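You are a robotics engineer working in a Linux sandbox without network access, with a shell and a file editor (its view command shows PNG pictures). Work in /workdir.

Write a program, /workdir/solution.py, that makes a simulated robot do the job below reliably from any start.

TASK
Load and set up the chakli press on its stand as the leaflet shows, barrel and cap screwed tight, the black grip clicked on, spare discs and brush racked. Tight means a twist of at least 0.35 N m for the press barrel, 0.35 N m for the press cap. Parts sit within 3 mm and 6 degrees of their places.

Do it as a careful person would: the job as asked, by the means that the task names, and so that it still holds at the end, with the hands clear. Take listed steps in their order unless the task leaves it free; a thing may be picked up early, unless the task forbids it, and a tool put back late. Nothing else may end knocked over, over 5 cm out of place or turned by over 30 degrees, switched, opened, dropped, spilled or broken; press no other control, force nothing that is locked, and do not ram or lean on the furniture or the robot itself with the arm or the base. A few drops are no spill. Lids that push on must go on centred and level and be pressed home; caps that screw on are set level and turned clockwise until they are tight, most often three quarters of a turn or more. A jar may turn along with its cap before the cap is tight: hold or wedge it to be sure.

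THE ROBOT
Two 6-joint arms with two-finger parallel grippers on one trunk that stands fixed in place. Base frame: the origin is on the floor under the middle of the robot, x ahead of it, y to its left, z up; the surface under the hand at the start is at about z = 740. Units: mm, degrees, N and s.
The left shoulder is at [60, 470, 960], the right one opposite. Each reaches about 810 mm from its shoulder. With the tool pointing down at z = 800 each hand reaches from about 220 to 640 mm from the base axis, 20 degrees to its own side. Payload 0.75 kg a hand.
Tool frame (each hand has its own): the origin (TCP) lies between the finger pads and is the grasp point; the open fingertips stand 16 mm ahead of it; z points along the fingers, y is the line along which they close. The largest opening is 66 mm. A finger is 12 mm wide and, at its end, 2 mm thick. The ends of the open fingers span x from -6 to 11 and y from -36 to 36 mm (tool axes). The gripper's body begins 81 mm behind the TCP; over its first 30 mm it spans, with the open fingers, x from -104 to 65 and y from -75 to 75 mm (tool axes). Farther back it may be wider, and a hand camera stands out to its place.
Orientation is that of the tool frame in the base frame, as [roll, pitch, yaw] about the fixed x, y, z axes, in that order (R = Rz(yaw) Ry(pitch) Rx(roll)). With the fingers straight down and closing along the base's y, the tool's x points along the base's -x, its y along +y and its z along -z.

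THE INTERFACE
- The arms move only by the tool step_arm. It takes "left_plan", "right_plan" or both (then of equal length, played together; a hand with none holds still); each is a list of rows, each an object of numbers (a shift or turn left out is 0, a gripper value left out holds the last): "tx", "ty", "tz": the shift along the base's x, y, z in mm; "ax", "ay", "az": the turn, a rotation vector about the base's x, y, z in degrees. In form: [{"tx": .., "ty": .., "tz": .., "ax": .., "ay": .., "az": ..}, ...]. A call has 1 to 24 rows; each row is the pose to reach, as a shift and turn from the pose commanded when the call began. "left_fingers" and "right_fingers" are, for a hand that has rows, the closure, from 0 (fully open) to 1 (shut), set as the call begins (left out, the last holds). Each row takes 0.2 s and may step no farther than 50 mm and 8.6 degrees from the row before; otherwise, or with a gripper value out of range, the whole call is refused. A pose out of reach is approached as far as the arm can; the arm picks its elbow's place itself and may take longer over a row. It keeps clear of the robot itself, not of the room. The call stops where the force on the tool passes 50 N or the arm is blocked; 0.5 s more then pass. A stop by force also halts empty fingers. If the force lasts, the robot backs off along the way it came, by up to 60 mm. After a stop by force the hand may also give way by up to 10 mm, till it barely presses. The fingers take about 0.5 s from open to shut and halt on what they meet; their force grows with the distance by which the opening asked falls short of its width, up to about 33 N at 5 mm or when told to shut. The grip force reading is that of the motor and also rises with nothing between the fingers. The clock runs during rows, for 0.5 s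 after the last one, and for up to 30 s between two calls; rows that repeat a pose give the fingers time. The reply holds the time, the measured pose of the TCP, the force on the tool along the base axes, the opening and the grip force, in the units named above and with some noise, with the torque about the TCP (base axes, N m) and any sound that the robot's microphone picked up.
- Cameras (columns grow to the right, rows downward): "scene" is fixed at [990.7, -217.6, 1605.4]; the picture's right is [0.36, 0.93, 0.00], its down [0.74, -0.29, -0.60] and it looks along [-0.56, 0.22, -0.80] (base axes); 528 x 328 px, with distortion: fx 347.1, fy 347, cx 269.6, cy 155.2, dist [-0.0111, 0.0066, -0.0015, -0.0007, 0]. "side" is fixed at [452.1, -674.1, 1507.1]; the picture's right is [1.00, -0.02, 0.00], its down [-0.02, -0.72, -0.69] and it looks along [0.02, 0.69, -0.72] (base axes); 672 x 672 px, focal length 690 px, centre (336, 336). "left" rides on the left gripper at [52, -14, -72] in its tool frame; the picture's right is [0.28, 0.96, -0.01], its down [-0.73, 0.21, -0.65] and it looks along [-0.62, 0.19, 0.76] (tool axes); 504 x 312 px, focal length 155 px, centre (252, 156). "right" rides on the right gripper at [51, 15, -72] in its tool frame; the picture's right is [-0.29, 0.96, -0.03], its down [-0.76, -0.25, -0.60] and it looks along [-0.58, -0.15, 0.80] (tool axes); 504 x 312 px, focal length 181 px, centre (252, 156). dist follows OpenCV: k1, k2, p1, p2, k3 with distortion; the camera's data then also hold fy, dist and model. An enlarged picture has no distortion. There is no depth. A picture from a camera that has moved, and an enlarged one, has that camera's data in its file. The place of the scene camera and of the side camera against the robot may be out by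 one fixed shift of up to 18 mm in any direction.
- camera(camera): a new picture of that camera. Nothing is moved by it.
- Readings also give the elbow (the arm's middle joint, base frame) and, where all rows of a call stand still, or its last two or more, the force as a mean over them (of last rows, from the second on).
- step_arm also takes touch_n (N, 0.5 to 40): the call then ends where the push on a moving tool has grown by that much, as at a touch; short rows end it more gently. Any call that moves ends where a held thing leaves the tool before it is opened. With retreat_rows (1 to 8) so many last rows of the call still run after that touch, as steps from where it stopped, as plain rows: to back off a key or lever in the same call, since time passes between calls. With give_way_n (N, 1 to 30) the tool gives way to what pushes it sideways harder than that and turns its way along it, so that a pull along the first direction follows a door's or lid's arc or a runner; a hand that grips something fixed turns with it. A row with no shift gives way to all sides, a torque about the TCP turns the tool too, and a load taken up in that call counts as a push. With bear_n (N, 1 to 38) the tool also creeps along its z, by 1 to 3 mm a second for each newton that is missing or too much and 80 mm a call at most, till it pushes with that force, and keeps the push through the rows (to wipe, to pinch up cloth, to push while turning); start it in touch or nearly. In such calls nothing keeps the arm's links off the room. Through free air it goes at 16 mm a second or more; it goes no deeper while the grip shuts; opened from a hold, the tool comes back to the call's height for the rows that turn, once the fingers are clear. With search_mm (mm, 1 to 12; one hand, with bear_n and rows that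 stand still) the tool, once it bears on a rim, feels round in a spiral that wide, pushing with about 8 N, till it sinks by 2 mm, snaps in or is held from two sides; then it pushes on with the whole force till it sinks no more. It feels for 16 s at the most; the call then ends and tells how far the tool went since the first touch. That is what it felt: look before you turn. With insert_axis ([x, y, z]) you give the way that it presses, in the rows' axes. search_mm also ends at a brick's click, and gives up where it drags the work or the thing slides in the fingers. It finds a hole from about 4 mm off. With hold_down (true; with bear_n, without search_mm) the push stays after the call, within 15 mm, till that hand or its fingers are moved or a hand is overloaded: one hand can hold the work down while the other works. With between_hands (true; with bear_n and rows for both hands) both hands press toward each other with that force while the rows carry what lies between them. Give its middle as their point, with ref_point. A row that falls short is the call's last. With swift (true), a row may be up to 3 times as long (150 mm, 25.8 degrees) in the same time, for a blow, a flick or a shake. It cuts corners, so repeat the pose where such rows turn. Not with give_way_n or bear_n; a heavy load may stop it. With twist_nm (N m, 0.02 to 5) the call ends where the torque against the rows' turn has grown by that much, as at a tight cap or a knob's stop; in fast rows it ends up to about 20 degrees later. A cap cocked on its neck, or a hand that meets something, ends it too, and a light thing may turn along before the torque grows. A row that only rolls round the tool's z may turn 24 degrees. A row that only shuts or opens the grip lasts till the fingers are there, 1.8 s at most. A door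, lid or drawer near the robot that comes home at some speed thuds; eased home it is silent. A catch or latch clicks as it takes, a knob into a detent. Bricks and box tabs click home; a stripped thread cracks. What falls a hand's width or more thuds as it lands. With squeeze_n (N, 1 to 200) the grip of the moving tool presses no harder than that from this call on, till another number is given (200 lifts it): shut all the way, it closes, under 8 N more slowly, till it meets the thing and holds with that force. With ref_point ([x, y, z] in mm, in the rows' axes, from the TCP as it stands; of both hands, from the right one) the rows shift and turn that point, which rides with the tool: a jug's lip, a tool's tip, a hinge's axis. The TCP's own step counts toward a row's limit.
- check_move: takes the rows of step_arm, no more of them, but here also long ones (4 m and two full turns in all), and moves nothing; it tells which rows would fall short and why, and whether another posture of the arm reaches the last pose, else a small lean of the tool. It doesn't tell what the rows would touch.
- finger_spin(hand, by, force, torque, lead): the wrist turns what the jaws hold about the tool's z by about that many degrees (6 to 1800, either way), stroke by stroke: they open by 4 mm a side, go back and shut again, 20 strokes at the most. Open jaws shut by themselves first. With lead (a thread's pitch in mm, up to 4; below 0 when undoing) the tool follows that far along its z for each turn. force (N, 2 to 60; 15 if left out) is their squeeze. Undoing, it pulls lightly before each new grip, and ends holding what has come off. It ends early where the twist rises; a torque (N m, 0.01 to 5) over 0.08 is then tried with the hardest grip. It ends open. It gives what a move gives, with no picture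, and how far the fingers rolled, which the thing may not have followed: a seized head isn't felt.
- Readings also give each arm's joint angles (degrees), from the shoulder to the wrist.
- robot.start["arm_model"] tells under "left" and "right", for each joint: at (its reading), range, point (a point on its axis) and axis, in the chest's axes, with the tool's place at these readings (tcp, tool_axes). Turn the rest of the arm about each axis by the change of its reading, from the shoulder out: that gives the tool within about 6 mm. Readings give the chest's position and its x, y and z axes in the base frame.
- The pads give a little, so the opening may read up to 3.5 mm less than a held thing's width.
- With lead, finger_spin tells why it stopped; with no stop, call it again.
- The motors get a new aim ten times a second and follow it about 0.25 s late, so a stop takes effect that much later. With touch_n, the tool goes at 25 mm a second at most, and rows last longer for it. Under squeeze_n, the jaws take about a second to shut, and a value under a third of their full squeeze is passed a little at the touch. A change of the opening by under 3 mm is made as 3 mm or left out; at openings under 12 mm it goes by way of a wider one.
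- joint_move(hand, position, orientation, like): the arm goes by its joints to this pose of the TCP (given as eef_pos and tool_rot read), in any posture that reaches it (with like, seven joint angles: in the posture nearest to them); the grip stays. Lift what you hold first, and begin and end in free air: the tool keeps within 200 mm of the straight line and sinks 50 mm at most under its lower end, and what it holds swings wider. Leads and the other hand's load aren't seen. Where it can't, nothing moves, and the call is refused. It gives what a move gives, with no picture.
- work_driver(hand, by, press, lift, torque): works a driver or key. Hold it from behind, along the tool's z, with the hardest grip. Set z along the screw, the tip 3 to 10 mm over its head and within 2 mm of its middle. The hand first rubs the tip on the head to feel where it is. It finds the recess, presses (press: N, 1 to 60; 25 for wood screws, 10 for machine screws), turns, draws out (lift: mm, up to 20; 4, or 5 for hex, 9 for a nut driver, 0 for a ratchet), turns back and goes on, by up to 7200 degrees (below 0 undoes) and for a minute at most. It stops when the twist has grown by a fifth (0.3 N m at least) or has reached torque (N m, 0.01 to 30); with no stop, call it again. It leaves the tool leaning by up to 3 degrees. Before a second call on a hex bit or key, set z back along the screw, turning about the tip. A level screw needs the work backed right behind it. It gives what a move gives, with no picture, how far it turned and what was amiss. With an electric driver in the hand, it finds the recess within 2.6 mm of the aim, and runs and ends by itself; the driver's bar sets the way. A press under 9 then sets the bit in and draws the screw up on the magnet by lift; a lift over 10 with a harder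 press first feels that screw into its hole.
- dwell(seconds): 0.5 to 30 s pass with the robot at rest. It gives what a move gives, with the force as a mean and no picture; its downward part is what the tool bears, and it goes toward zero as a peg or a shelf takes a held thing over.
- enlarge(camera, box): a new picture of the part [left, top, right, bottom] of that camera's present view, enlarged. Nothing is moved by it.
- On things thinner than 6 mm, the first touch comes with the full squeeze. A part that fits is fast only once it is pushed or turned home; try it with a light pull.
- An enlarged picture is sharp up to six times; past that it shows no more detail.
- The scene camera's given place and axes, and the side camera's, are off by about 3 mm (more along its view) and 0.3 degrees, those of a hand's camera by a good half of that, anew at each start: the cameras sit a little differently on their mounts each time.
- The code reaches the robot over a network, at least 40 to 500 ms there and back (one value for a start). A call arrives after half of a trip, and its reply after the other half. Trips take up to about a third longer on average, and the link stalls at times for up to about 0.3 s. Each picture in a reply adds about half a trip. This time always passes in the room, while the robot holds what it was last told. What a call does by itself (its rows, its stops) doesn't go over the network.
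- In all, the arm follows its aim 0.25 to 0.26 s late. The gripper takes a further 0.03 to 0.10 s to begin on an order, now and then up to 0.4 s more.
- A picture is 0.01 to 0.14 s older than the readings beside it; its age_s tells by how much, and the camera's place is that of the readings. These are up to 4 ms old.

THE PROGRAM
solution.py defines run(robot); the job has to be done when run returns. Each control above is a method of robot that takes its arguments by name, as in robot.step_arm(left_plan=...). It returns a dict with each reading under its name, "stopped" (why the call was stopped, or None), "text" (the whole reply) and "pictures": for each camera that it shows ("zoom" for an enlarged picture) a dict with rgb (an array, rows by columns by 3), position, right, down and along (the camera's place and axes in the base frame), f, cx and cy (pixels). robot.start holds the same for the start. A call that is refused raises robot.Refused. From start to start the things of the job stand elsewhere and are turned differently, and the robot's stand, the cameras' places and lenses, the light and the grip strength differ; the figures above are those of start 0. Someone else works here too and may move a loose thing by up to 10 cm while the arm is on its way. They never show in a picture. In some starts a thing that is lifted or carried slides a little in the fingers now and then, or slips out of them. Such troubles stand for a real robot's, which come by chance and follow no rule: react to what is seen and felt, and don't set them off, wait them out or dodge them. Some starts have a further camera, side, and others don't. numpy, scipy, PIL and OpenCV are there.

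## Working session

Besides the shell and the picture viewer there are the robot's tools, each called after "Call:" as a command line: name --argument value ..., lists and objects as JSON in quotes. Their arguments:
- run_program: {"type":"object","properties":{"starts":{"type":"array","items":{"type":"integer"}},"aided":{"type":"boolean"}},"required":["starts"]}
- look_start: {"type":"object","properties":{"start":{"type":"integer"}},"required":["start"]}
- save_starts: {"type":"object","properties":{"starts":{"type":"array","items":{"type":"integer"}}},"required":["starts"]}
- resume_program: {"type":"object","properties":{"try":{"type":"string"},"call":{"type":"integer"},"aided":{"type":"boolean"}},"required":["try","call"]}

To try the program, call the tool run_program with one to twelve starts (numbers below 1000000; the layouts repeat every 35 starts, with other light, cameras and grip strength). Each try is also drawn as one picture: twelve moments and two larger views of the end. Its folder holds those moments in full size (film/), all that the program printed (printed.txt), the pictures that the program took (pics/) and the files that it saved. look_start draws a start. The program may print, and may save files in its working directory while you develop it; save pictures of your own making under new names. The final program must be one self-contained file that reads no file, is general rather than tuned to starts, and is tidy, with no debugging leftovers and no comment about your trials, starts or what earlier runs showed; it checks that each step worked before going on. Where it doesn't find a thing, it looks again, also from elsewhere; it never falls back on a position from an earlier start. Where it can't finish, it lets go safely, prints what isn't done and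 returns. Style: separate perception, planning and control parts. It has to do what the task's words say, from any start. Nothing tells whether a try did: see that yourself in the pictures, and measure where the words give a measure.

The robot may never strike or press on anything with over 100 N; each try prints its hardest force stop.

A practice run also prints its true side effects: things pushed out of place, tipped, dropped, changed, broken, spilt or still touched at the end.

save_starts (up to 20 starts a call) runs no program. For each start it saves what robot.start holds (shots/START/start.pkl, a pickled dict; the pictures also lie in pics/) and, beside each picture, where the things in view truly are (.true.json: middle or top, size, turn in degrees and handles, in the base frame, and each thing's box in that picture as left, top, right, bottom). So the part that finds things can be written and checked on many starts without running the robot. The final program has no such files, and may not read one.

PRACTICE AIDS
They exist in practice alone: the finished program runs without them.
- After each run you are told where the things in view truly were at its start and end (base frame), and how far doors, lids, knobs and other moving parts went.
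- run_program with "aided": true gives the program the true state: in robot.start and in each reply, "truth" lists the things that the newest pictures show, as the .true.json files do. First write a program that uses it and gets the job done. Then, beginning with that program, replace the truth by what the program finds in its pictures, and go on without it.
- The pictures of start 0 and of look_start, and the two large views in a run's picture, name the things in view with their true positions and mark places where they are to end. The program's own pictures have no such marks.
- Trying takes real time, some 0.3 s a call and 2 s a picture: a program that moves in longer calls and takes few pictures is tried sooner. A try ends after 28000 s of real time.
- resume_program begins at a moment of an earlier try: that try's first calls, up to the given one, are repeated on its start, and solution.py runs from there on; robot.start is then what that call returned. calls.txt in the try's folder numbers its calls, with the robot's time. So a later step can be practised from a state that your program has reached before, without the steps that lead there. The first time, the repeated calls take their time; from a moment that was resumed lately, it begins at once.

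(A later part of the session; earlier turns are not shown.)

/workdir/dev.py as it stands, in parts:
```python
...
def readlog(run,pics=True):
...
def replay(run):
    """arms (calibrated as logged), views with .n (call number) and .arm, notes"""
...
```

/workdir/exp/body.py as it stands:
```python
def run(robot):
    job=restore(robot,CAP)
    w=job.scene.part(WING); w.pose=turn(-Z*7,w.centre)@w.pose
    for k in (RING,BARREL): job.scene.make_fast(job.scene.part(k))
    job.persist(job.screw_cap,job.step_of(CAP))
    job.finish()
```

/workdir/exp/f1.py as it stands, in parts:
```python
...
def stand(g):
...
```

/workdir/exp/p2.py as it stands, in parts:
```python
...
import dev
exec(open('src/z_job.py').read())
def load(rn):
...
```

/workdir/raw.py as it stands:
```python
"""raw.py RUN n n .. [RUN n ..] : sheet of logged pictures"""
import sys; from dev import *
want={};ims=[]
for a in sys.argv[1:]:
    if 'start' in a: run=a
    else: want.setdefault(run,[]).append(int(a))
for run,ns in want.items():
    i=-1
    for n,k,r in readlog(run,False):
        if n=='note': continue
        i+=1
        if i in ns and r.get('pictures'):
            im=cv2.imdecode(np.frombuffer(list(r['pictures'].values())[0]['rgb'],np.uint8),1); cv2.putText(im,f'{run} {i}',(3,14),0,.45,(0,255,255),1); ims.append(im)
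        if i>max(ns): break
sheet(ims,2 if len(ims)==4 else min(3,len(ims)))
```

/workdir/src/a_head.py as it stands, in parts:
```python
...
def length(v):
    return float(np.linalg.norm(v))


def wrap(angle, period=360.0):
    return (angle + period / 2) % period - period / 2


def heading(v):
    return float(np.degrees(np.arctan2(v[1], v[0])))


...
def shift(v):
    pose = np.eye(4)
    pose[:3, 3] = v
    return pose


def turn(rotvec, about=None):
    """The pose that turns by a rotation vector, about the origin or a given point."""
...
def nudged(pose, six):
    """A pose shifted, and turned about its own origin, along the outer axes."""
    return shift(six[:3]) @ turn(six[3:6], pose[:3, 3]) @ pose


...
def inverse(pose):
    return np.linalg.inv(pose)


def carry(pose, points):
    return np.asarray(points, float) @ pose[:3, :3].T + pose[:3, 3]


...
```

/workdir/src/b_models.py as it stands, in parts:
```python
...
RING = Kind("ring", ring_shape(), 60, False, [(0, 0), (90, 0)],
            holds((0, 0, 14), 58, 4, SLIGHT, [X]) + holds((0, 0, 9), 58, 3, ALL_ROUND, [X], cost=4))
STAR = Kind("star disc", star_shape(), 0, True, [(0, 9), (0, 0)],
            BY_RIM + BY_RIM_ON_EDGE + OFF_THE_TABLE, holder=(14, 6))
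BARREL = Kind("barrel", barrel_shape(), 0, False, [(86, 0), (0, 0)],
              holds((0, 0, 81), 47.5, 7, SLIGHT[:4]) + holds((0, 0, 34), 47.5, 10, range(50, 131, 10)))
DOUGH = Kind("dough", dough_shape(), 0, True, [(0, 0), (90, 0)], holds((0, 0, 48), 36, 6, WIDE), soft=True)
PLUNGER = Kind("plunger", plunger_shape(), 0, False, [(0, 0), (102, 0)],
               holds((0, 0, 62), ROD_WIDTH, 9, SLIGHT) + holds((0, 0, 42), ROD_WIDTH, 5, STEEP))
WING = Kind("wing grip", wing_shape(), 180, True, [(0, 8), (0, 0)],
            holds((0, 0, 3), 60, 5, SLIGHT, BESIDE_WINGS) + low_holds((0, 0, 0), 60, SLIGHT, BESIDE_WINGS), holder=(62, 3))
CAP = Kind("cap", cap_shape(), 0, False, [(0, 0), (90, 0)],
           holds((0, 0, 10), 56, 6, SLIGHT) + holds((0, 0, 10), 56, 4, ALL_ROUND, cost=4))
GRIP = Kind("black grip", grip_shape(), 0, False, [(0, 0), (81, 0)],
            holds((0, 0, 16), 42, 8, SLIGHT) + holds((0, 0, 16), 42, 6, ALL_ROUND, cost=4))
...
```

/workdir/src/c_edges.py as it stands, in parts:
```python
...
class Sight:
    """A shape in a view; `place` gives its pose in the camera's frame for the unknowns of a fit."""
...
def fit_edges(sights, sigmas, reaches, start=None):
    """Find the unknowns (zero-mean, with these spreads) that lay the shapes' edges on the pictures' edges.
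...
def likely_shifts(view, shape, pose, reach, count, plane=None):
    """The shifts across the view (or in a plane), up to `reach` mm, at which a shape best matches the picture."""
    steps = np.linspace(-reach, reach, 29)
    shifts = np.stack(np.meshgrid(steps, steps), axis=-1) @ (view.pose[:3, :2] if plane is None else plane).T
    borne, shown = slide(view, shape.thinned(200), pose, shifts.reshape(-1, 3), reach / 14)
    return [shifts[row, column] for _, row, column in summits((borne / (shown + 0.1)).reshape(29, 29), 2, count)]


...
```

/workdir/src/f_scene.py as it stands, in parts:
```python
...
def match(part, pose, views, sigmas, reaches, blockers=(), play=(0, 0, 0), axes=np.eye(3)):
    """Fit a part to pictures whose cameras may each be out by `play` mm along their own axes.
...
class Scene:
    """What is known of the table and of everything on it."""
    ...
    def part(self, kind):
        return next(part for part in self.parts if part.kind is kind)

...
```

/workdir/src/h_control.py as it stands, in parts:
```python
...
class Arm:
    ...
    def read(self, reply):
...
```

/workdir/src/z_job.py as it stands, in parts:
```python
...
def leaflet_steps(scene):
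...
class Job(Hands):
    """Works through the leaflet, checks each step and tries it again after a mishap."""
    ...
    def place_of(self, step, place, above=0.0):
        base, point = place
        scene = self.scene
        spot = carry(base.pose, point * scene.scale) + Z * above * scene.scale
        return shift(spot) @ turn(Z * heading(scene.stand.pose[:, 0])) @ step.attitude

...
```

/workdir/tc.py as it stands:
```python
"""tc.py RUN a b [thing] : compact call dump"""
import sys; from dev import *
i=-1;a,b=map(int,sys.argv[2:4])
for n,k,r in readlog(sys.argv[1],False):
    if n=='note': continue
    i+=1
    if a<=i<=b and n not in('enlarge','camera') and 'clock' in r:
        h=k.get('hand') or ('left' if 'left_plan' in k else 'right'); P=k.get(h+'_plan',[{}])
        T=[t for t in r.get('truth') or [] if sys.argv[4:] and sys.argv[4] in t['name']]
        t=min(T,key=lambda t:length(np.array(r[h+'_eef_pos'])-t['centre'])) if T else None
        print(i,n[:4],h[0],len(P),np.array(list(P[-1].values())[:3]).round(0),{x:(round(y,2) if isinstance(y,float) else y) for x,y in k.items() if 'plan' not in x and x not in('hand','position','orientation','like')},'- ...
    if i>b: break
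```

```bash
cd /workdir && ./lg 056_start212 336 372 | cut -c1-130; python tc.py runs/056_start212 339 356 | cut -c1-170; grep -E "see spare" runs/056_start212/log.txt | sed -n 30,60p | cut -c1-110
```

```text
336 closed spare disc gap 1.1 of 2.36 [-0.4 0.4 0.2 -0.0 -0.0 0.0]
339 held spare disc 0.79 88 1.1 [-0.1 0.0 -0.3] [-0. -0. 0.]
339 lookout [0. 0. 0.]
340 see stand 0.89 [109] [-7.1 -1.0 -0.8 0.1]
341 settle [0. -0.26 -0.5 -0.0 0.0 -0.3]
342 rim 0 3 [0.18 -0.2 -3.2] [0.2 -0.2 0.0]
343 down 2 [5.06 0.1 2.0 0.6 -0.8 -0.0]
344 down 5 [5.17 0.2 1.7 0.5 -0.7 -0.0]
351 see stand 0.86 [186] [6.9 0.6 0.7 -0.1]
354 see spare disc 0.32 312 [-1.9 0.6 -1.4] [-2.2 -0.6 4.5]
356 see stand 0.84 [172] [0.1 -0.0 0.1 0.0]
359 see spare disc 0.21 306 [-0.9 -0.8 -1.2] [-3.7 -0.9 -1.0]
367 found spare disc [443.19 -59.2 795.1] [0.0 -0.7 0.6] 0.4 1.4
371 see spare disc 0.37 388 [0.3 1.5 -7.5] [-4.7 -0.0 0.0]
341 step r 6 [-4.  2.  4.] {} -> [424.3, -44.5, 820.1] F [7.7, 9.5, -3.2] gap 1.1 33.1  
342 step r 6 [ -2.  -3. -25.] {} -> [424.1, -44.4, 813.4] F [-0.6, -0.6, 2.9] gap 1.1 32.5  
343 step r 6 [  1.   1. -12.] {} -> [429.3, -43.8, 805.3] F [-0.6, -2.9, 4.9] gap 1.1 32.6  
344 step r 5 [-4. -5. -8.] {} -> [429.4, -43.8, 805.0] F [1.9, -0.7, 7.8] gap 1.1 32.9  
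345 step r 2 [11.  6. 22.] {} -> [429.4, -43.7, 805.3] F [-3.6, -4.3, -0.2] gap 1.1 32.5  
346 step r 3 [0. 0. 0.] {'right_fingers': 0.78} -> [429.3, -43.7, 805.4] F [-1.2, -1.7, -0.7] gap 14.3 0.1  
347 step r 7 [ 1.  1. 35.] {} -> [428.8, -44.5, 829.2] F [1.3, 1.3, -3.5] gap 14.3 0.0  
348 step r 2 [-1. -1.  8.] {} -> [428.4, -44.9, 837.0] F [1.2, 0.8, -4.5] gap 14.3 0.0  
349 step r 6 [-13.  -6.  47.] {} -> [418.1, -49.5, 886.3] F [2.4, 2.7, -3.4] gap 14.3 0.0  
350 step r 18 [ 37. -12. -21.] {} -> [454.4, -60.4, 880.3] F [-7.2, -6.2, 0.0] gap 14.3 0.0  
353 step r 21 [-42.  10.  16.] {} -> [413.4, -49.9, 884.4] F [7.2, 10.1, -2.0] gap 14.3 0.0  
355 step r 21 [ 50.  -9. -15.] {} -> [461.8, -57.8, 881.8] F [-3.2, -2.9, 0.8] gap 14.3 0.0  
[415 712s cpu60]   see spare disc 0.48 382 [-0.01  1.37 -0.21] [-0.01  0.01  0.08]
[419 720s cpu62]   see spare disc 0.0 286 [-7.72  4.59  3.77] [ 0.01  0.04 -0.03]
[423 729s cpu63]   see spare disc 0.0 320 [ 1.03 -2.5  -4.16] [-0.04  0.17 -0.77]
[427 758s cpu85]   see spare disc 0.26 264 [ 1.12 -2.11 -2.46] [ 5.07  0.63 -0.22]
[431 768s cpu86]   see spare disc 0.44 246 [ 1.34  1.51 -0.12] [-0.55 -0.28  1.08]
[472 826s cpu93]   see spare disc 0.2 294 [-1.26 -4.99 -7.64] [4.45 0.55 0.29]
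[476 834s cpu94]   see spare disc 0.45 406 [-0.69 -0.41  1.43] [ 0.01 -0.03 -0.04]
[480 843s cpu96]   see spare disc 0.77 190 [ 2.33  1.36 -3.31] [-0.01  0.02  0.02]
[483 850s cpu96]   see spare disc 0.33 218 [-6.96 -0.24 -8.34] [ 1.07 -7.72 -0.97]
[495 865s cpu99]   see spare disc 0.29 278 [-1.1  -4.39 -9.72] [ 0.14 -1.3   0.12]
[499 876s cpu103]   see spare disc 0.31 256 [ -1.35  -4.3  -12.  ] [ 0.26 -2.4   0.18]
[503 884s cpu104]   see spare disc 0.4 264 [-1.12 -1.17 -9.28] [ 0.19 -1.71  0.24]
[507 897s cpu110]   see spare disc 0.4 260 [ -1.65  -1.06 -10.41] [-0.16  1.07  0.92]
[511 906s cpu112]   see spare disc 0.48 396 [-1.23 -0.24  1.48] [-0.01 -0.09  0.11]
[515 914s cpu114]   see spare disc 0.43 382 [ 1.25  0.74 -7.11] [-0.26  1.73  0.43]
[553 971s cpu122]   see spare disc 0.37 298 [-4.53 -1.83 -6.51] [-5.3  -1.83 -4.41]
[559 1001s cpu142]   see spare disc 0.52 384 [ 2.11  2.46 -6.24] [0.08 0.   0.04]
[563 1010s cpu143]   see spare disc 0.31 272 [ 6.09  0.32 -5.42] [3.87 0.44 0.18]
[567 1019s cpu145]   see spare disc 0.63 270 [ 4.5   3.37 -1.74] [-0.12 -0.09 -0.09]
```

```bash
cd /workdir && ./ovs 056_start212 339 340 351 354 359 371 && cp v/a.jpg v/b.jpg; python raw.py 056_start212 340 352 354 357 359 371
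```

```text
(no output)
```

View /workdir/v/b.jpg

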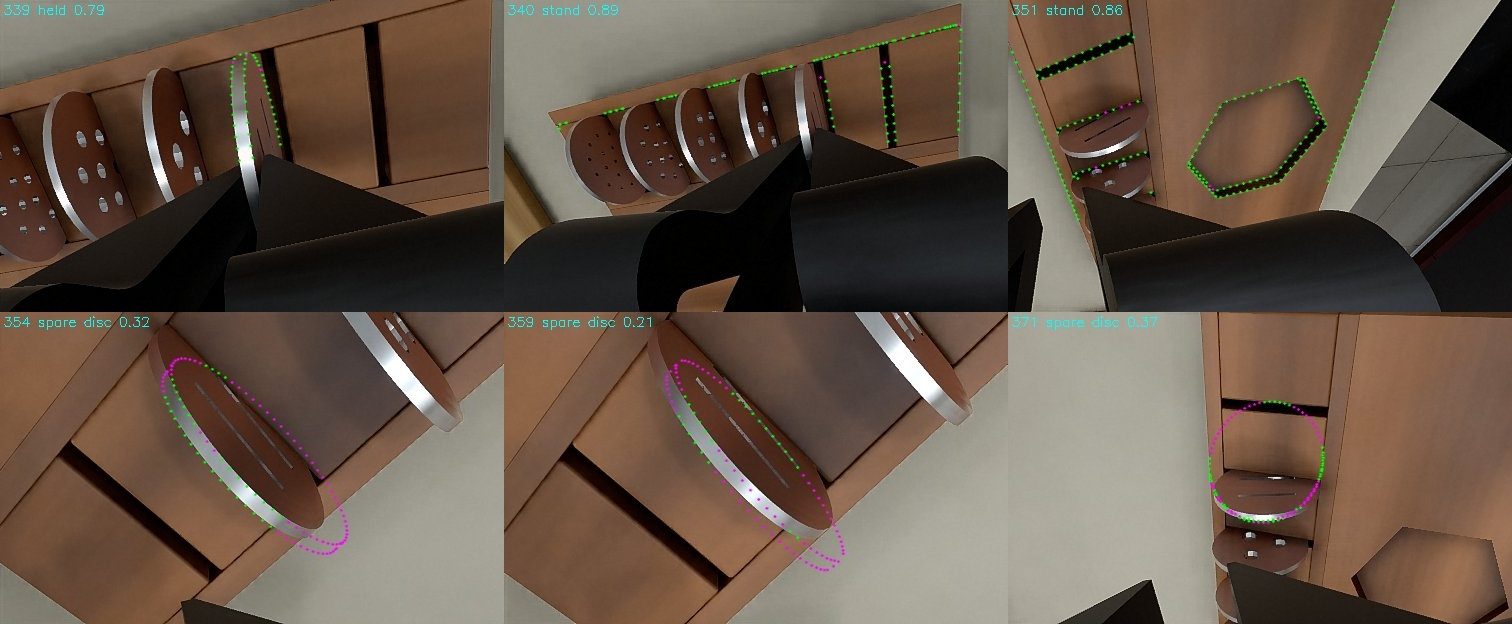

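View /workdir/v/a.jpg

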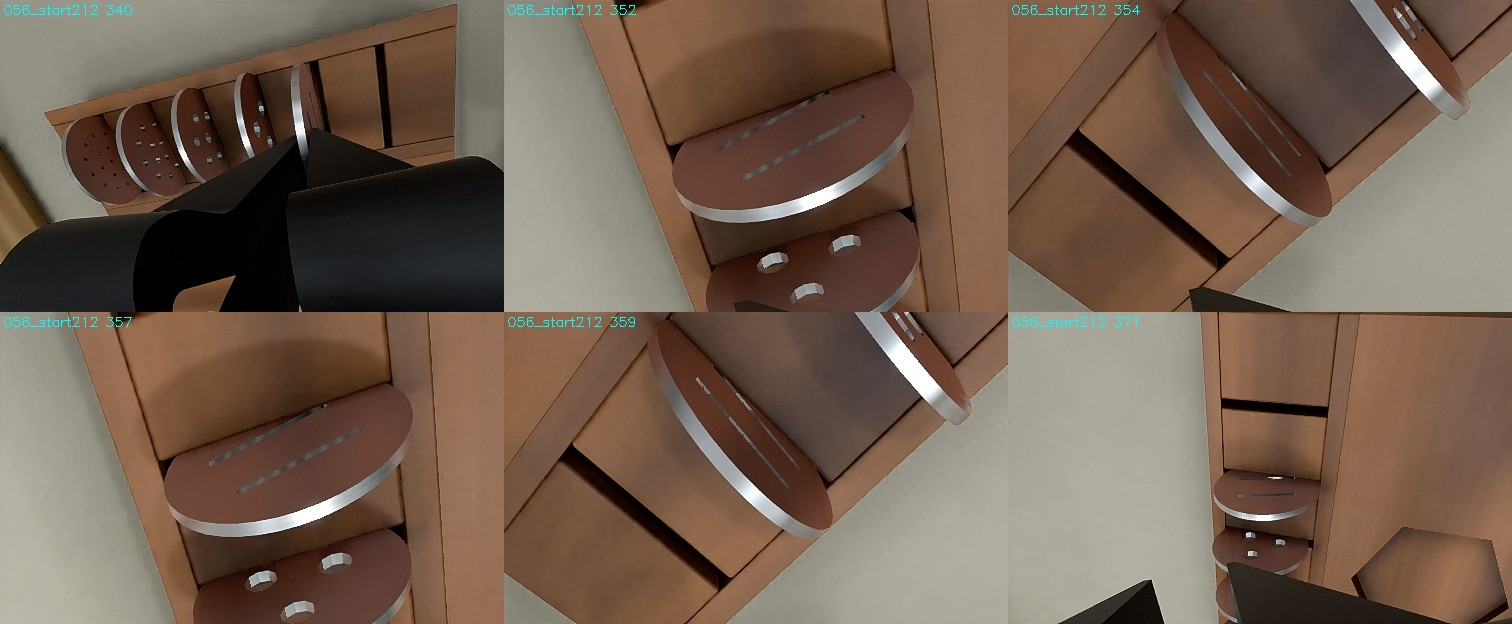

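```bash
cd /workdir && grep -n "def fit_in_view" -A22 src/*.py; grep -n "def likely_shifts" -A22 src/c_edges.py; grep -n "def stand_shape" -A28 src/b_models.py; ./lg 056_start205 100 260 | grep -E "stand|drag|MISH|STOP" | head -60 | cut -c1-110
```

```text
src/e_calibration.py:14:def fit_in_view(view, shape, pose, sigmas, reach, blockers=(), tries=4):
src/e_calibration.py-15-    """The best fit of a shape to one picture, within `reach` mm of a pose. Returns the pose and the fit."""
src/e_calibration.py-16-    back = inverse(view.pose)
src/e_calibration.py-17-    sight = Sight(view, shape, lambda x: back @ nudged(pose, x), [(s, back @ p, 0.8) for s, p in blockers])
src/e_calibration.py-18-    starts = [np.zeros(3)] + (likely_shifts(view, shape, pose, reach, tries) if reach > 3 else [])
src/e_calibration.py-19-    rounds = [r for r in (9, 5) if r < reach / 2] + [3, 1.5, 1]
src/e_calibration.py-20-    fits = [fit_edges([sight], sigmas, rounds, np.r_[start, 0, 0, 0] * (np.array(sigmas) > 0)) for start in starts]
src/e_calibration.py-21-    best = max(fits, key=lambda fit: fit.score * min(1, fit.counts[0] / (0.7 * fits[0].counts[0] + 1)))
src/e_calibration.py-22-    return nudged(pose, best.unknowns), best
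src/e_calibration.py-23-
src/e_calibration.py-24-
src/e_calibration.py-25-def spot_stand(view, shape):
src/e_calibration.py-26-    """Look for the stand in a picture whose camera is only roughly known. Returns its pose and the fit."""
src/e_calibration.py-27-    spots = grid(300, 680, -260, 260, 7) + Z * (TABLE_ROUGHLY + STAND_HEIGHT)
src/e_calibration.py-28-    guesses = []
src/e_calibration.py-29-    for scale in (0.95, 1.05):
src/e_calibration.py-30-        sparse = shape.scaled(scale).thinned(220)
src/e_calibration.py-31-        for yaw in range(0, 360, 6):
src/e_calibration.py-32-            scores = vote([view], sparse, turn(Z * yaw), spots, 7, tile=600)
src/e_calibration.py-33-            guesses += [(score, shift(spots[r, c]) @ turn(Z * yaw)) for score, r, c in summits(scores, 3, 1)]
src/e_calibration.py-34-    guesses.sort(key=lambda guess: -guess[0])
src/e_calibration.py-35-    return max((fit_in_view(view, shape, pose, FREE, 20, tries=0) for _, pose in guesses[:14]),
src/e_calibration.py-36-               key=lambda found: found[1].score * min(1, found[1].counts[0] / 300))
236:def likely_shifts(view, shape, pose, reach, count, plane=None):
237-    """The shifts across the view (or in a plane), up to `reach` mm, at which a shape best matches the picture."""
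238-    steps = np.linspace(-reach, reach, 29)
239-    shifts = np.stack(np.meshgrid(steps, steps), axis=-1) @ (view.pose[:3, :2] if plane is None else plane).T
240-    borne, shown = slide(view, shape.thinned(200), pose, shifts.reshape(-1, 3), reach / 14)
241-    return [shifts[row, column] for _, row, column in summits((borne / (shown + 0.1)).reshape(29, 29), 2, count)]
242-
243-
244-def vote(views, shape, pose, shifts, step, tile=120):
245-    """For a grid of shifts, `step` mm apart, how well the views together bear a shape out."""
246-    borne, shown = np.zeros((2, *shifts.shape[:2]))
247-    middle = carry(pose, shape.corners.mean(axis=0))
248-    size = np.ptp(shape.corners, axis=0).max() / 3
249-    rows, columns = np.indices(shifts.shape[:2]) // int(tile / step)
250-    tiles = rows * 100 + columns
251-    for view in views:
252-        centres = carry(inverse(view.pose), shifts + middle)
253-        near = view.contains(view.project(centres), -size * view.f / np.maximum(centres[..., 2:], 50))
254-        near &= centres[..., 2] > 50
255-        for number in np.unique(tiles[near]):
256-            chosen = near & (tiles == number)
257-            more_borne, more_shown = slide(view, shape, pose, shifts[chosen], step)
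258-            borne[chosen] += more_borne
23:def stand_shape():
24-    (x, y), middle = STAND_HALF, POCKET[:2]
25-    floor, rim, above = (hexagon(POCKET_APOTHEM, z, middle) for z in (POCKET[2], 0, 5))
26-    shape = Shape(4).prism(rectangle(-x, x, -y, y, -23.3), 23.3, Hull(floor, above)).loop(rim, dark=True).loop(floor)
27-    for x, y, _ in SLOTS:
28-        shape.loop(rectangle(x - 1.75, x + 1.75, y - 22, y + 22, 0), dark=True)
29-    return shape.lathe([(9.5, 0), (9.5, SOCKET_HEIGHT)], 5.5, SOCKET[:2]).circle(6.8, SOCKET_HEIGHT, SOCKET[:2])
30-
31-
32-def disc_shape():
33-    return Shape(2).lathe([(22.5, 0), (22.5, 2.4)])
34-
35-
36-def star_shape():
37-    return disc_shape().loop(np.stack([polygon(7.9, 2.4, 6), polygon(3.3, 2.4, 6, 30)], axis=1).reshape(-1, 3))
38-
39-
40-def ring_shape():
41-    shape = Shape().prism(hexagon(29, 0), RING_HEIGHT, drilling(24.1, -1, 18))
42-    shape.solids.append((Hull(polygon(28, 0), polygon(28, 5.6)), drilling(18.8, -1, 18)))
43-    return shape.circle(24.1, RING_HEIGHT).circle(24.1, 5.6).circle(18.8, 5.6).circle(18.8, 0)
44-
45-
46-def barrel_shape():
47-    shape = Shape().circle(21.8, 0).circle(21.8, 88)
48-    for radius, z0, z1 in ((23.75, 0, 66), (28, 66, 70), (23.75, 70, 88)):
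49-        shape.lathe([(radius, z0), (radius, z1)], 21.8)
50-    return shape
51-
124 stand shift [-50. -50. -0.] [] 18.76 3.07
129 see stand 0.79 [435] [0.1 0.2 -0.0 -0.0]
131 see stand 0.83 [373] [0.0 0.1 0.1 0.0]
139 closed stand gap 46.2 of 50.05 [-0.3 -0.0 -0.1 -0.0 0.0 -0.0]
140 dragged [23.36 22.7 -2.9] [-3.5 -3.6 -0.] 49.6 [-0.8 5.9 8.3]
141 dragged [6.53 6.2 -2.7] [-2.4 -2.5 -0.] 49.8 [-1.7 7.1 12.]
142 dragged [0.53 2.4 -2.8] [-2.3 -2.1 -0.] 49.8 [-1.2 7.6 10.5]
148 see stand 0.81 [515] [1.9 1.7 0.1 4.4]
148 stand shift [0. 0. 0.] [] 3.2 3.2
181 see stand 0.93 [235] [-0.3 0.1 -0.4 -0.1]
190 see stand 0.86 [353] [-0.4 -0.2 0.3 0.2]
226 see stand 0.92 [233] [-0.2 0.7 -0.4 -0.4]
237 see stand 0.84 [392] [-0.7 0.7 0.1 0.5]
```

```bash
cd /workdir && ./lg 056_start212 105 180 | grep -E "stand|drag|MISH|STOP|closed|STEP" | head -40 | cut -c1-110; cat > exp/sj.py <<'EOF'
"""stand fits that jumped"""
import sys,glob,re,numpy as np
n=0
for f in sorted(sum((glob.glob(f'runs/{p}_*/log.txt') for p in sys.argv[1:]),[])):
    L=[];begun=False
    for l in open(f):
        begun|='STEP' in l
        m=re.match(r'\[(\d+) .*?\]\s+see stand ([\d.]+) \[\s*(\d+)\] \[(.*?)\]',l)
        if m and begun: L.append((int(m[1]),float(m[2]),int(m[3]),np.array(m[4].split(),float)))
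    n+=len(L)
    for a,b in zip(L,L[1:]):
        if a[1]>=.5 and a[2]>=50 and np.linalg.norm(a[3][:2])>3.2 and np.linalg.norm(a[3][:2]+b[3][:2])<0.5*np.linalg.norm(a[3][:2]): print(f.split('/')[1],a[:3],a[3].round(1),'->',b[:3],b[3].round(1))
print(n)
EOF
python exp/sj.py 043 047 049 052 054 056
```

```text
131 stand shift [-140. -30. -0.] ['black grip', 'black grip'] 93.93 0.69
141 closed black grip gap 39.6 of 41.34 [-0.4 -0.0 -0.6 0.0 -0.0 -0.0]
150 stand shift [-140. -30. -0.] [] 93.93 0.69
155 see stand 0.83 [391] [0.4 0.6 -0.1 0.0]
157 see stand 0.79 [356] [-0.1 0.0 0.1 0.0]
165 closed stand gap 51.5 of 52.96 [-2.0 -1.6 -1.3 0.1 -0.7 0.4]
166 dragged [18.47 14.6 0.3] [-7.4 0.3 0.] 51.7 [12.9 -7.1 1.3]
167 dragged [8.76 6.8 -0.7] [-5.8 1.5 0.] 52.1 [10.7 -9.7 1.]
168 dragged [-1.42 -0.3 -2.0] [-6.1 1.4 0.] 52.1 [10.8 -9. 2.]
169 dragged [-6.31 -3.8 -2.7] [-7.2 0.7 0.] 52.1 [11.3 -5. 3.7]
170 dragged [-8.71 -4.8 -2.7] [-8.8 -0.0 0.] 51.9 [11.6 -4.1 3.7]
171 dragged [-11.12 -5.7 -2.7] [-10.8 -1.1 0.] 51.7 [11.4 1.7 11.1]
172 dragged [-10.95 -5.7 -2.7] [-12.7 -2.1 0.] 51.7 [13.1 -0.2 13.1]
173 dragged [-9.84 -5.5 -2.4] [-14.5 -3.1 0.] 51.3 [13.2 3.8 14.5]
174 STOPPED step_arm stopped in row 5 (left hand): the arm was blocked (hand on something outside); the comman
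174 MISHAP the left arm was stopped: stopped in row 5 (left hand): the arm was blocked (hand on something outs
047_start171 (381, 0.67, 73) [ 1.6 -6.9  2.6 -0.2] -> (396, 0.47, 148) [ 0.   7.5 -2.2  0.2]
047_start174 (517, 0.54, 311) [-4.  -2.2 -2.8  0.1] -> (519, 0.63, 187) [ 4.   2.2  2.8 -0.3]
056_start212 (340, 0.89, 109) [-7.2 -1.  -0.8  0.2] -> (351, 0.86, 186) [ 7.   0.7  0.8 -0.2]
2940
```

```bash
cd /workdir && cat exp/mkres.py; cat > exp/sy.py <<'EOF'
"""sy.py RUN.. : calls in which the stand truly turned"""
import sys; sys.path.insert(0,'/workdir')
from dev import *
for run in sys.argv[1:]:
    i=-1;last=None;out=[]
    for n,k,r in readlog(run,False):
        if n=='note': continue
        i+=1
        for t in r.get('truth') or []:
            if 'stand' in t['name'] and 'centre' in t:
                if last is not None and abs(wrap(t['yaw']-last))>4: out.append(f"{i}:{wrap(t['yaw']-last):.0f}"); last=t['yaw']
                if last is None: last=t['yaw']
    print(os.path.basename(run),*out)
EOF
python exp/sy.py runs/056_start205;  ./lg 056_start205 | grep -E "stroke|twist|MISHAP|stand shift|askew" | awk '{printf "%s | ", $0} NR%4==0 {print ""}' | cut -c1-200
```

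```text
"""mkres.py RUN call body.py : build exp/res.py that restores a Job at that call and then runs body(job)"""
import sys,base64,pickle; sys.path.insert(0,'/workdir')
from dev import *
run,call=sys.argv[1],int(sys.argv[2]); i=-1; st={}
for n,k,r in readlog(run,False):
    if n=='note':
        if k in('cal','scene'): st[k]=r
        continue
    i+=1
    if i>call: break
    if i==0: st['start']={**{a:b for a,b in r.items() if a not in('truth','text')},'pictures':{c:{**r['pictures'][c],'rgb':None} for c in('left','right')}}
    if n=='step_arm': st['active']='left' if 'left_plan' in k else 'right'
    for t in r.get('truth') or []:
        if 'stand' in t['name'] and 'centre' in t: st['stand']=t
print(st['stand'],st['active'],st['cal'][0][:3,3],heading(st['cal'][0][:,0]))
open('exp/res.py','w').write(f'''
import base64,pickle
ST=pickle.loads(base64.b64decode({base64.b64encode(pickle.dumps(st))!r}))
def restore(robot,upto=GRIP):
    for p in ST['start']['pictures'].values(): p['rgb']=np.zeros((312,504,3),np.uint8)
    robot.start=ST['start']; now=robot.dwell(seconds=0.5)
    job=Job(robot); stand,scale,cal=ST['cal']
    for a in job.arms:
        a.offsets,a.mount=cal[a.name]; a.read(now); a.forget_command()
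        if a.name==ST['active']: job.active=a
    sc=job.scene=Scene(stand,scale); sc.boards,sc.edge,poses=ST['scene']
    for p,q in zip(sc.parts,poses): p.pose=q
    sc.note_holders(); job.planner=Planner(sc,job.arms)
    job.steps=leaflet_steps(sc)
    for s in job.steps:
        s.part.pose=job.place_of(s,s.seat); s.part.mounted=s.done=True
        if s.part.kind is upto: break
    t=ST['stand']; h=heading(stand[:,0]); h+=(t['yaw']-h+45)%90-45
    sc.move_stand(shift([*t['centre'][:2],stand[2,3]])@turn(Z*h))
    job.active.jump(job.active.q)
    return job
'''+open(sys.argv[3]).read())
056_start205 184:5 523:-87 545:-8 549:-5 641:-5 805:-12
124 stand shift [-50. -50. -0.] [] 18.76 3.07 | 148 stand shift [0. 0. 0.] [] 3.2 3.2 | 416 MISHAP the star disc does not sit in its place | 489 stroke barrel left 290 289.44 28 | 
506 stroke barrel left 290 289.53 28 | 523 stroke barrel left 290 288.57 28 | 541 twist 3.09 0.3 13.2 -0.08 | 542 twist 4.6 0.61 15.6 -0.27 | 
543 twist 6.32 0.6 14.9 -0.38 | 544 twist 8.09 0.7 15.6 -0.45 | 545 twist 12.73 0.4 16.0 -0.63 | 546 twist 16.43 0.5 14.9 -0.67 | 
547 twist 19.73 0.6 18.4 -1.52 | 548 twist 21.51 0.9 21.3 -2.35 | 549 twist 22.45 0.9 24.5 -2.34 | 550 twist 23.35 0.9 23.0 -2.38 | 
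551 twist 23.8 0.95 25.1 -2.37 | 552 twist 24.0 1.01 24.9 -2.37 | 553 twist 24.14 0.9 24.7 -2.37 | 554 twist 24.3 0.97 24.3 -2.37 | 
555 twist 24.5 0.93 24.6 -2.37 | 556 twist 24.64 0.8 24.3 -2.37 | 557 twist 24.8 0.89 23.9 -2.37 | 558 twist 24.94 0.8 24.7 -2.37 | 
559 twist 25.04 0.9 24.6 -2.37 | 560 twist 25.2 0.86 25.1 -2.37 | 561 twist 25.34 0.8 24.4 -2.37 | 562 twist 25.49 0.9 24.3 -2.37 | 
563 twist 25.63 0.9 24.0 -2.36 | 564 twist 25.79 0.9 25.0 -2.36 | 565 twist 25.95 0.8 24.4 -2.38 | 566 twist 26.1 0.86 24.5 -2.38 | 
567 twist 26.2 0.87 24.0 -2.38 | 568 twist 26.34 0.8 24.3 -2.38 | 569 twist 26.5 0.95 23.9 -2.38 | 570 twist 26.64 0.9 25.0 -2.37 | 
571 twist 26.8 0.86 24.0 -2.38 | 572 twist 26.9 0.94 24.2 -2.37 | 572 stroke barrel left 280 30.63 -0.42 | 586 stand shift [0. 0. 0.] [] 45.77 45.77 | 
642 twist 3.88 0.1 21.4 -1.02 | 643 twist 7.59 0.2 19.9 -3.52 | 644 twist 10.72 0.3 27.1 -3.44 | 645 twist 11.76 0.7 23.8 -3.43 | 
646 twist 12.9 0.77 23.2 -3.42 | 647 twist 13.75 0.8 22.8 -3.42 | 648 twist 14.19 0.9 23.6 -3.41 | 649 twist 14.45 0.8 24.3 -3.41 | 
650 twist 14.6 0.83 24.5 -3.43 | 651 twist 14.85 0.8 24.6 -3.41 | 652 twist 15.09 0.8 25.3 -3.4 | 652 stroke barrel left 290 16.95 0.0 | 
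771 stroke cap left 290 289.53 5 | 788 stroke cap left 290 289.19 5 | 806 twist 1.39 0.3 13.3 -0.14 | 807 twist 2.41 0.4 9.8 -0.14 | 
808 twist 3.51 0.4 9.6 -0.2 | 809 twist 5.13 0.4 13.1 -0.52 | 810 twist 5.98 0.5 9.6 -0.51 | 811 twist 6.7 0.6 11.3 -0.6 | 
812 twist 7.59 0.5 9.7 -0.62 | 813 twist 8.3 0.57 11.3 -0.72 | 813 stroke cap left 290 222.21 -0.5 | 829 askew -0.67 2.0 | 
```

```bash
cd /workdir && cat > exp/sp.py <<'EOF'
"""spin calls: force, torque, stand's turn"""
import sys; sys.path.insert(0,'/workdir')
from dev import *
for run in sys.argv[1:]:
    i=-1;last=None;out=[]
    for n,k,r in readlog(run,False):
        if n=='note': continue
        i+=1;y=last
        for t in r.get('truth') or []:
            if 'stand' in t['name'] and 'centre' in t: y=t['yaw']
        if n=='step_arm' and 'twist_nm' in k:
            h='left' if 'left_plan' in k else 'right'
            if r['stopped'] or abs(wrap(y-last))>1 or len(sys.argv)==2: out.append(f"{i}:F{r[h+'_ft_force'][2]:.0f},T{r[h+'_ft_torque'][2]:.2f},{wrap(y-last):.0f}{'S' if r['stopped'] else ''}")
        last=y
    print(os.path.basename(run),*out)
EOF
python exp/sp.py runs/056_start205; python exp/sp.py runs/056_* runs/054_* | cut -c1-150
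```

```text
056_start205 487:F4,T0.05,0 488:F-0,T-0.01,0 489:F-2,T0.02,-1 504:F5,T0.07,0 505:F-0,T-0.01,0 506:F-2,T0.02,0 521:F6,T0.03,0 522:F-1,T0.11,0 523:F-3,T0.20,-85 540:F3,T-0.03,-3S 641:F0,T-0.08,-5S 769:F5,T0.07,0 770:F-3,T0.00,0 771:F-2,T0.03,0 786:F5,T0.04,0 787:F-2,T0.02,0 788:F-0,T0.07,0 803:F4,T0.02,0 804:F-6,T0.05,0 805:F-1,T-0.01,-12S
056_start205 523:F-3,T0.20,-85 540:F3,T-0.03,-3S 641:F0,T-0.08,-5S 805:F-1,T-0.01,-12S
056_start212
056_start214 470:F-2,T0.02,0S 552:F2,T0.02,0S 742:F4,T-0.06,0S
056_start215 497:F0,T-0.05,0S 580:F2,T-0.03,0S 608:F3,T-0.05,0S 767:F4,T-0.13,0S
056_start216 438:F5,T-0.10,0S 524:F-1,T-0.03,0S 706:F2,T-0.08,0S
056_start217 435:F0,T-0.11,0S 470:F1,T-0.03,0S 543:F1,T0.00,0S 720:F-2,T-0.10,0S
056_start218 472:F0,T-0.16,0S 564:F0,T-0.05,0S 744:F2,T-0.10,0S
056_start219 483:F1,T-0.05,0S 567:F0,T0.00,0S 595:F3,T-0.10,0S 751:F2,T-0.04,0S
056_start220 507:F4,T-0.07,0S 588:F1,T-0.05,0S 751:F2,T-0.08,0S
056_start221 445:F3,T-0.11,0S 526:F3,T0.01,0S 706:F-1,T-0.06,0S
056_start222 440:F2,T-0.10,-4S 523:F2,T-0.09,-5S 694:F-2,T0.04,0S
056_start223 463:F-0,T0.00,0S 545:F2,T-0.04,-1S 726:F0,T-0.09,0S
054_start188 456:F3,T0.00,0S 538:F0,T-0.02,-3S 723:F-0,T-0.10,0S
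054_start201
054_start202 475:F2,T-0.07,0S 554:F2,T-0.02,0S 715:F1,T-0.09,0S
054_start203 437:F3,T-0.17,0S 522:F4,T-0.12,0S 720:F-3,T-0.10,0S
054_start204 460:F3,T-0.05,0S 549:F3,T-0.05,0S 727:F3,T-0.13,0S
054_start205 485:F-3,T-0.05,-12S 572:F-3,T-0.04,-5S 741:F-2,T-0.08,-8S
054_start206 428:F3,T-0.06,0S 472:F2,T-0.10,0S 525:F4,T-0.10,0S 715:F1,T-0.15,0S
054_start207 461:F-1,T-0.01,0S 547:F-2,T0.01,0S 720:F-1,T0.00,0S
054_start208 458:F0,T-0.08,0S 545:F1,T-0.14,0S 718:F-1,T-0.04,0S
054_start209 471:F1,T-0.09,0S 560:F2,T-0.08,0S 735:F1,T-0.12,0S
054_start210 523:F-3,T0.01,0S 613:F-2,T-0.02,0S 801:F-1,T-0.08,0S
054_start211 463:F2,T-0.05,0S 555:F-2,T-0.01,0S 731:F3,T-0.13,0S
```

```bash
cd /workdir && sed -n 1,80p dev.py
```

```text
import os
os.environ['OPENBLAS_NUM_THREADS']='1'
import glob,pickle,json,time,itertools
for _f in sorted(glob.glob('/workdir/src/[a-y]_*.py')): exec(compile(open(_f).read(),_f,'exec'))
np.set_printoptions(precision=2,suppress=True,linewidth=170)
from scipy.spatial.transform import Rotation as Rot
def rpose(r,h):
    P=shift(r[h+'_eef_pos']); P[:3,:3]=Rot.from_euler('xyz',r[h+'_tool_rot'],degrees=True).as_matrix(); return P
def draw(view,contours,sc=1,text=''):
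    im=cv2.resize(view.rgb,None,fx=sc,fy=sc,interpolation=cv2.INTER_CUBIC)
    for c in contours:
        for u,s in zip(c.pixels,c.support()):
            cv2.circle(im,tuple((((u+.5)*sc-.5)*16).astype(int)),12,(0,255,0) if s>.4 else (255,0,255),-1,cv2.LINE_AA,4)
    cv2.putText(im,text,(3,14),0,.45,(0,255,255),1)
    return im
def sheet(ims,cols,name='v/a.jpg',size=None):
    if size: ims=[cv2.resize(i,None,fx=min(size[0]/i.shape[1],size[1]/i.shape[0]),fy=min(size[0]/i.shape[1],size[1]/i.shape[0]),interpolation=cv2.INTER_AREA) for i in ims]
    h=max(i.shape[0] for i in ims);w=max(i.shape[1] for i in ims)
    M=np.zeros((h*((len(ims)+cols-1)//cols),w*cols,3),np.uint8)
    for k,i in enumerate(ims): M[h*(k//cols):h*(k//cols)+i.shape[0],w*(k%cols):w*(k%cols)+i.shape[1]]=i
    cv2.imwrite('/workdir/'+name,M[...,::-1],[1,90])
def S(s): return np.diag([s,s,s,1.])
def note(*a): pass
def say(*a): print(*[round(float(x),2) if isinstance(x,(float,np.floating)) else x for x in a])
def show(*a): pass
def readlog(run,pics=True):
    if not os.path.isdir(run): run=glob.glob(f'/workdir/runs/{run}')[0]
    f=open(run+'/log.pkl','rb')
    while True:
        try: n,k,r=pickle.load(f)
        except Exception: return
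        if n!='note' and pics:
            for p in (r.get('pictures') or {}).values(): p['rgb']=cv2.imdecode(np.frombuffer(p['rgb'],np.uint8),1)
        yield n,k,r
def plot(series,title='',size=(480,330),lines=False,xl=None,yl=None):
    im=np.full((size[1],size[0],3),255,np.uint8); A=np.vstack([np.c_[x,y] for x,y in series]); lo,hi=A.min(0),A.max(0)
    if xl: lo[0],hi[0]=xl
    if yl: lo[1],hi[1]=yl
    f=lambda p:(np.array([30,size[1]-18])+(np.array(p)-lo)/(hi-lo+1e-9)*[size[0]-40,-size[1]+30]).astype(int)
    for a in (0,1):
        r=(hi[a]-lo[a])/5+1e-9; st=10**np.floor(np.log10(r)); st*=5 if r/st>5 else 2 if r/st>2 else 1
        for t in np.arange(np.ceil(lo[a]/st),hi[a]/st)*st:
            p,q=lo.copy(),hi.copy(); p[a]=q[a]=t; cv2.line(im,f(p),f(q),(220,220,220) if abs(t)>1e-9 else (120,120,120)); cv2.putText(im,f'{t:.3g}',f(p)+([-8,13] if a==0 else [-29,3]),0,.33,(0,0,0))
    for (x,y),c in zip(series,itertools.cycle([(220,0,0),(0,0,220),(0,160,0),(200,120,0),(160,0,160),(0,160,160)])):
        P=f(np.c_[x,y])
        for p in P: cv2.circle(im,p,1,c,-1)
        if lines: cv2.polylines(im,[P.astype(np.int32)],False,c)
    cv2.putText(im,title,(40,14),0,.45,(0,0,0)); return im
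class Stub: pass
def views009(run):
    V=[];tag=None
    for n,k,r in readlog(run):
        if n=='start': rb=Stub(); rb.start=r; A={h:Arm(rb,h) for h in('left','right')}
        if n=='note' and k!='lag': tag=k
        if n!='note' and 'left_eef_pos' in r: last=r
        if n=='enlarge':
            a=A[k['camera']]; a.read(last); v=View(r['pictures']['zoom']); v.arm=a; v.joints=a.measured; v.gap=a.gap; v.tag=tag; V.append(v)
    return A,V,rb.start
def seat(v):
    a=v.arm; v.pose=a.chain.pose(v.joints+a.offsets)@a.mount; v.blockers=[(fingers_shape(round(v.gap)),inverse(a.mount),1.0)]; return v
def cal009(s):
    A,V,st=views009(f'009_start{s}'); stand,scale,c=pickle.load(open(f'/workdir/runs/009_start{s}/cal.pkl','rb'))
    for h,a in A.items(): a.offsets,a.mount=c[h]
    return A,[seat(v) for v in V],stand,scale
S009=[1,2,8,10,13,15,17,19,21,22,25,32]

def replay(run):
    """arms (calibrated as logged), views with .n (call number) and .arm, notes"""
    V=[];N={};i=-1
    for n,k,r in readlog(run):
        if n=='note': N.setdefault(k,[]).append((i,*r)); continue
        i+=1
        if n=='start': rb=Stub(); rb.start=r; A={h:Arm(rb,h) for h in('left','right')}; N['start']=r
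        if 'left_eef_pos' in r: last=r
        if n=='enlarge' and k['camera'] in A:
            a=A[k['camera']]; a.read(last); v=View(r['pictures']['zoom']); v.arm=a; v.joints=a.measured; v.gap=a.gap; v.n=i; v.truth=r.get('truth'); V.append(v)
    for h,a in A.items(): a.offsets,a.mount=N['cal'][0][3][h]
    return A,[seat(v) for v in V],N
```

```bash
cd /workdir && cat > exp/sf.py <<'EOF'
"""scores of the true stand fit against the best wrong one"""
import sys,re; sys.path.insert(0,'/workdir')
from dev import *
exec(open('src/z_job.py').read())
NAMES={'ring':RING,'star':STAR,'barrel':BARREL,'dough':DOUGH,'plunger':PLUNGER,'wing':WING,'cap':CAP,'palm':GRIP}
D=[]
for run in sys.argv[1:]:
    calls={int(m[1]):float(m[2]) for l in open(run+'/log.txt') if (m:=re.match(r'\[(\d+) .*?\]\s+see stand ([\d.]+)',l))}
    A,V,N=replay(run); _,stand,scale,_=N['cal'][0]; t0=next(t for t in N['start']['truth'] if 'stand' in t['name'])
    sc=Scene(stand,scale)
    for p,q in zip(sc.parts,N['scene'][0][3]): p.pose=q
    j=Job.__new__(Job); j.scene=sc; steps=leaflet_steps(sc); t=t0
    for v in V:
        t=next((t for t in v.truth or [] if 'stand' in t['name']),t)
        if v.n not in calls: continue
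        P=shift(stand[:3,3]+np.subtract(t['centre'],t0['centre']))@turn(Z*(heading(stand[:,0])+t['yaw']-t0['yaw'])); sc.stand.pose=P
        B=[]
        for s in steps:
            g=j.place_of(s,s.seat)
            if any(length(np.array(u['centre'])-t['centre']+P[:3,3]-Z*3-carry(g,s.part.middle))<9 for u in v.truth or [] if 'centre' in u and 'stand' not in u['name']): B.append((s.part.shape,g))
        back=inverse(v.pose); sg=[8,8,1.5,0,0,4]
        sight=Sight(v,sc.stand.shape,lambda x:back@nudged(P,x),[(s,back@p,.8) for s,p in B])
        F=[fit_edges([sight],sg,[3,1.5,1],np.r_[s,0,0,0]) for s in [np.zeros(3)]+likely_shifts(v,sc.stand.shape,P,8,4)]
        key=lambda f:f.score*min(1,f.counts[0]/(.7*F[0].counts[0]+1))
        good=[key(f) for f in F if length(f.unknowns[:2])<2.7]; bad=[(key(f),length(f.unknowns[:2])) for f in F if length(f.unknowns[:2])>3.5]
        if good and bad:
            D.append(max(good)-max(bad)[0])
            if D[-1]<.06: print(run[5:],v.n,calls[v.n],F[0].counts,round(max(good),2),np.round(max(bad),2),flush=True)
    del V
print(len(D),np.percentile(D,[1,5,10,25,50]))
EOF
python exp/sf.py runs/056_start212 runs/047_start171 runs/047_start174 runs/056_start21[4-9]
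```

```text
056_start212 316 0.89 [124] 0.85 [0.79 6.92]
056_start212 340 0.89 [107] 0.86 [0.84 7.14]
047_start174 517 0.54 [291] 0.18 [0.52 5.4 ]
056_start219 651 0.73 [161] 0.43 [0.41 4.15]
056_start219 839 0.81 [123] 0.37 [0.34 7.51]
311 [0.04 0.11 0.15 0.24 0.33]
```

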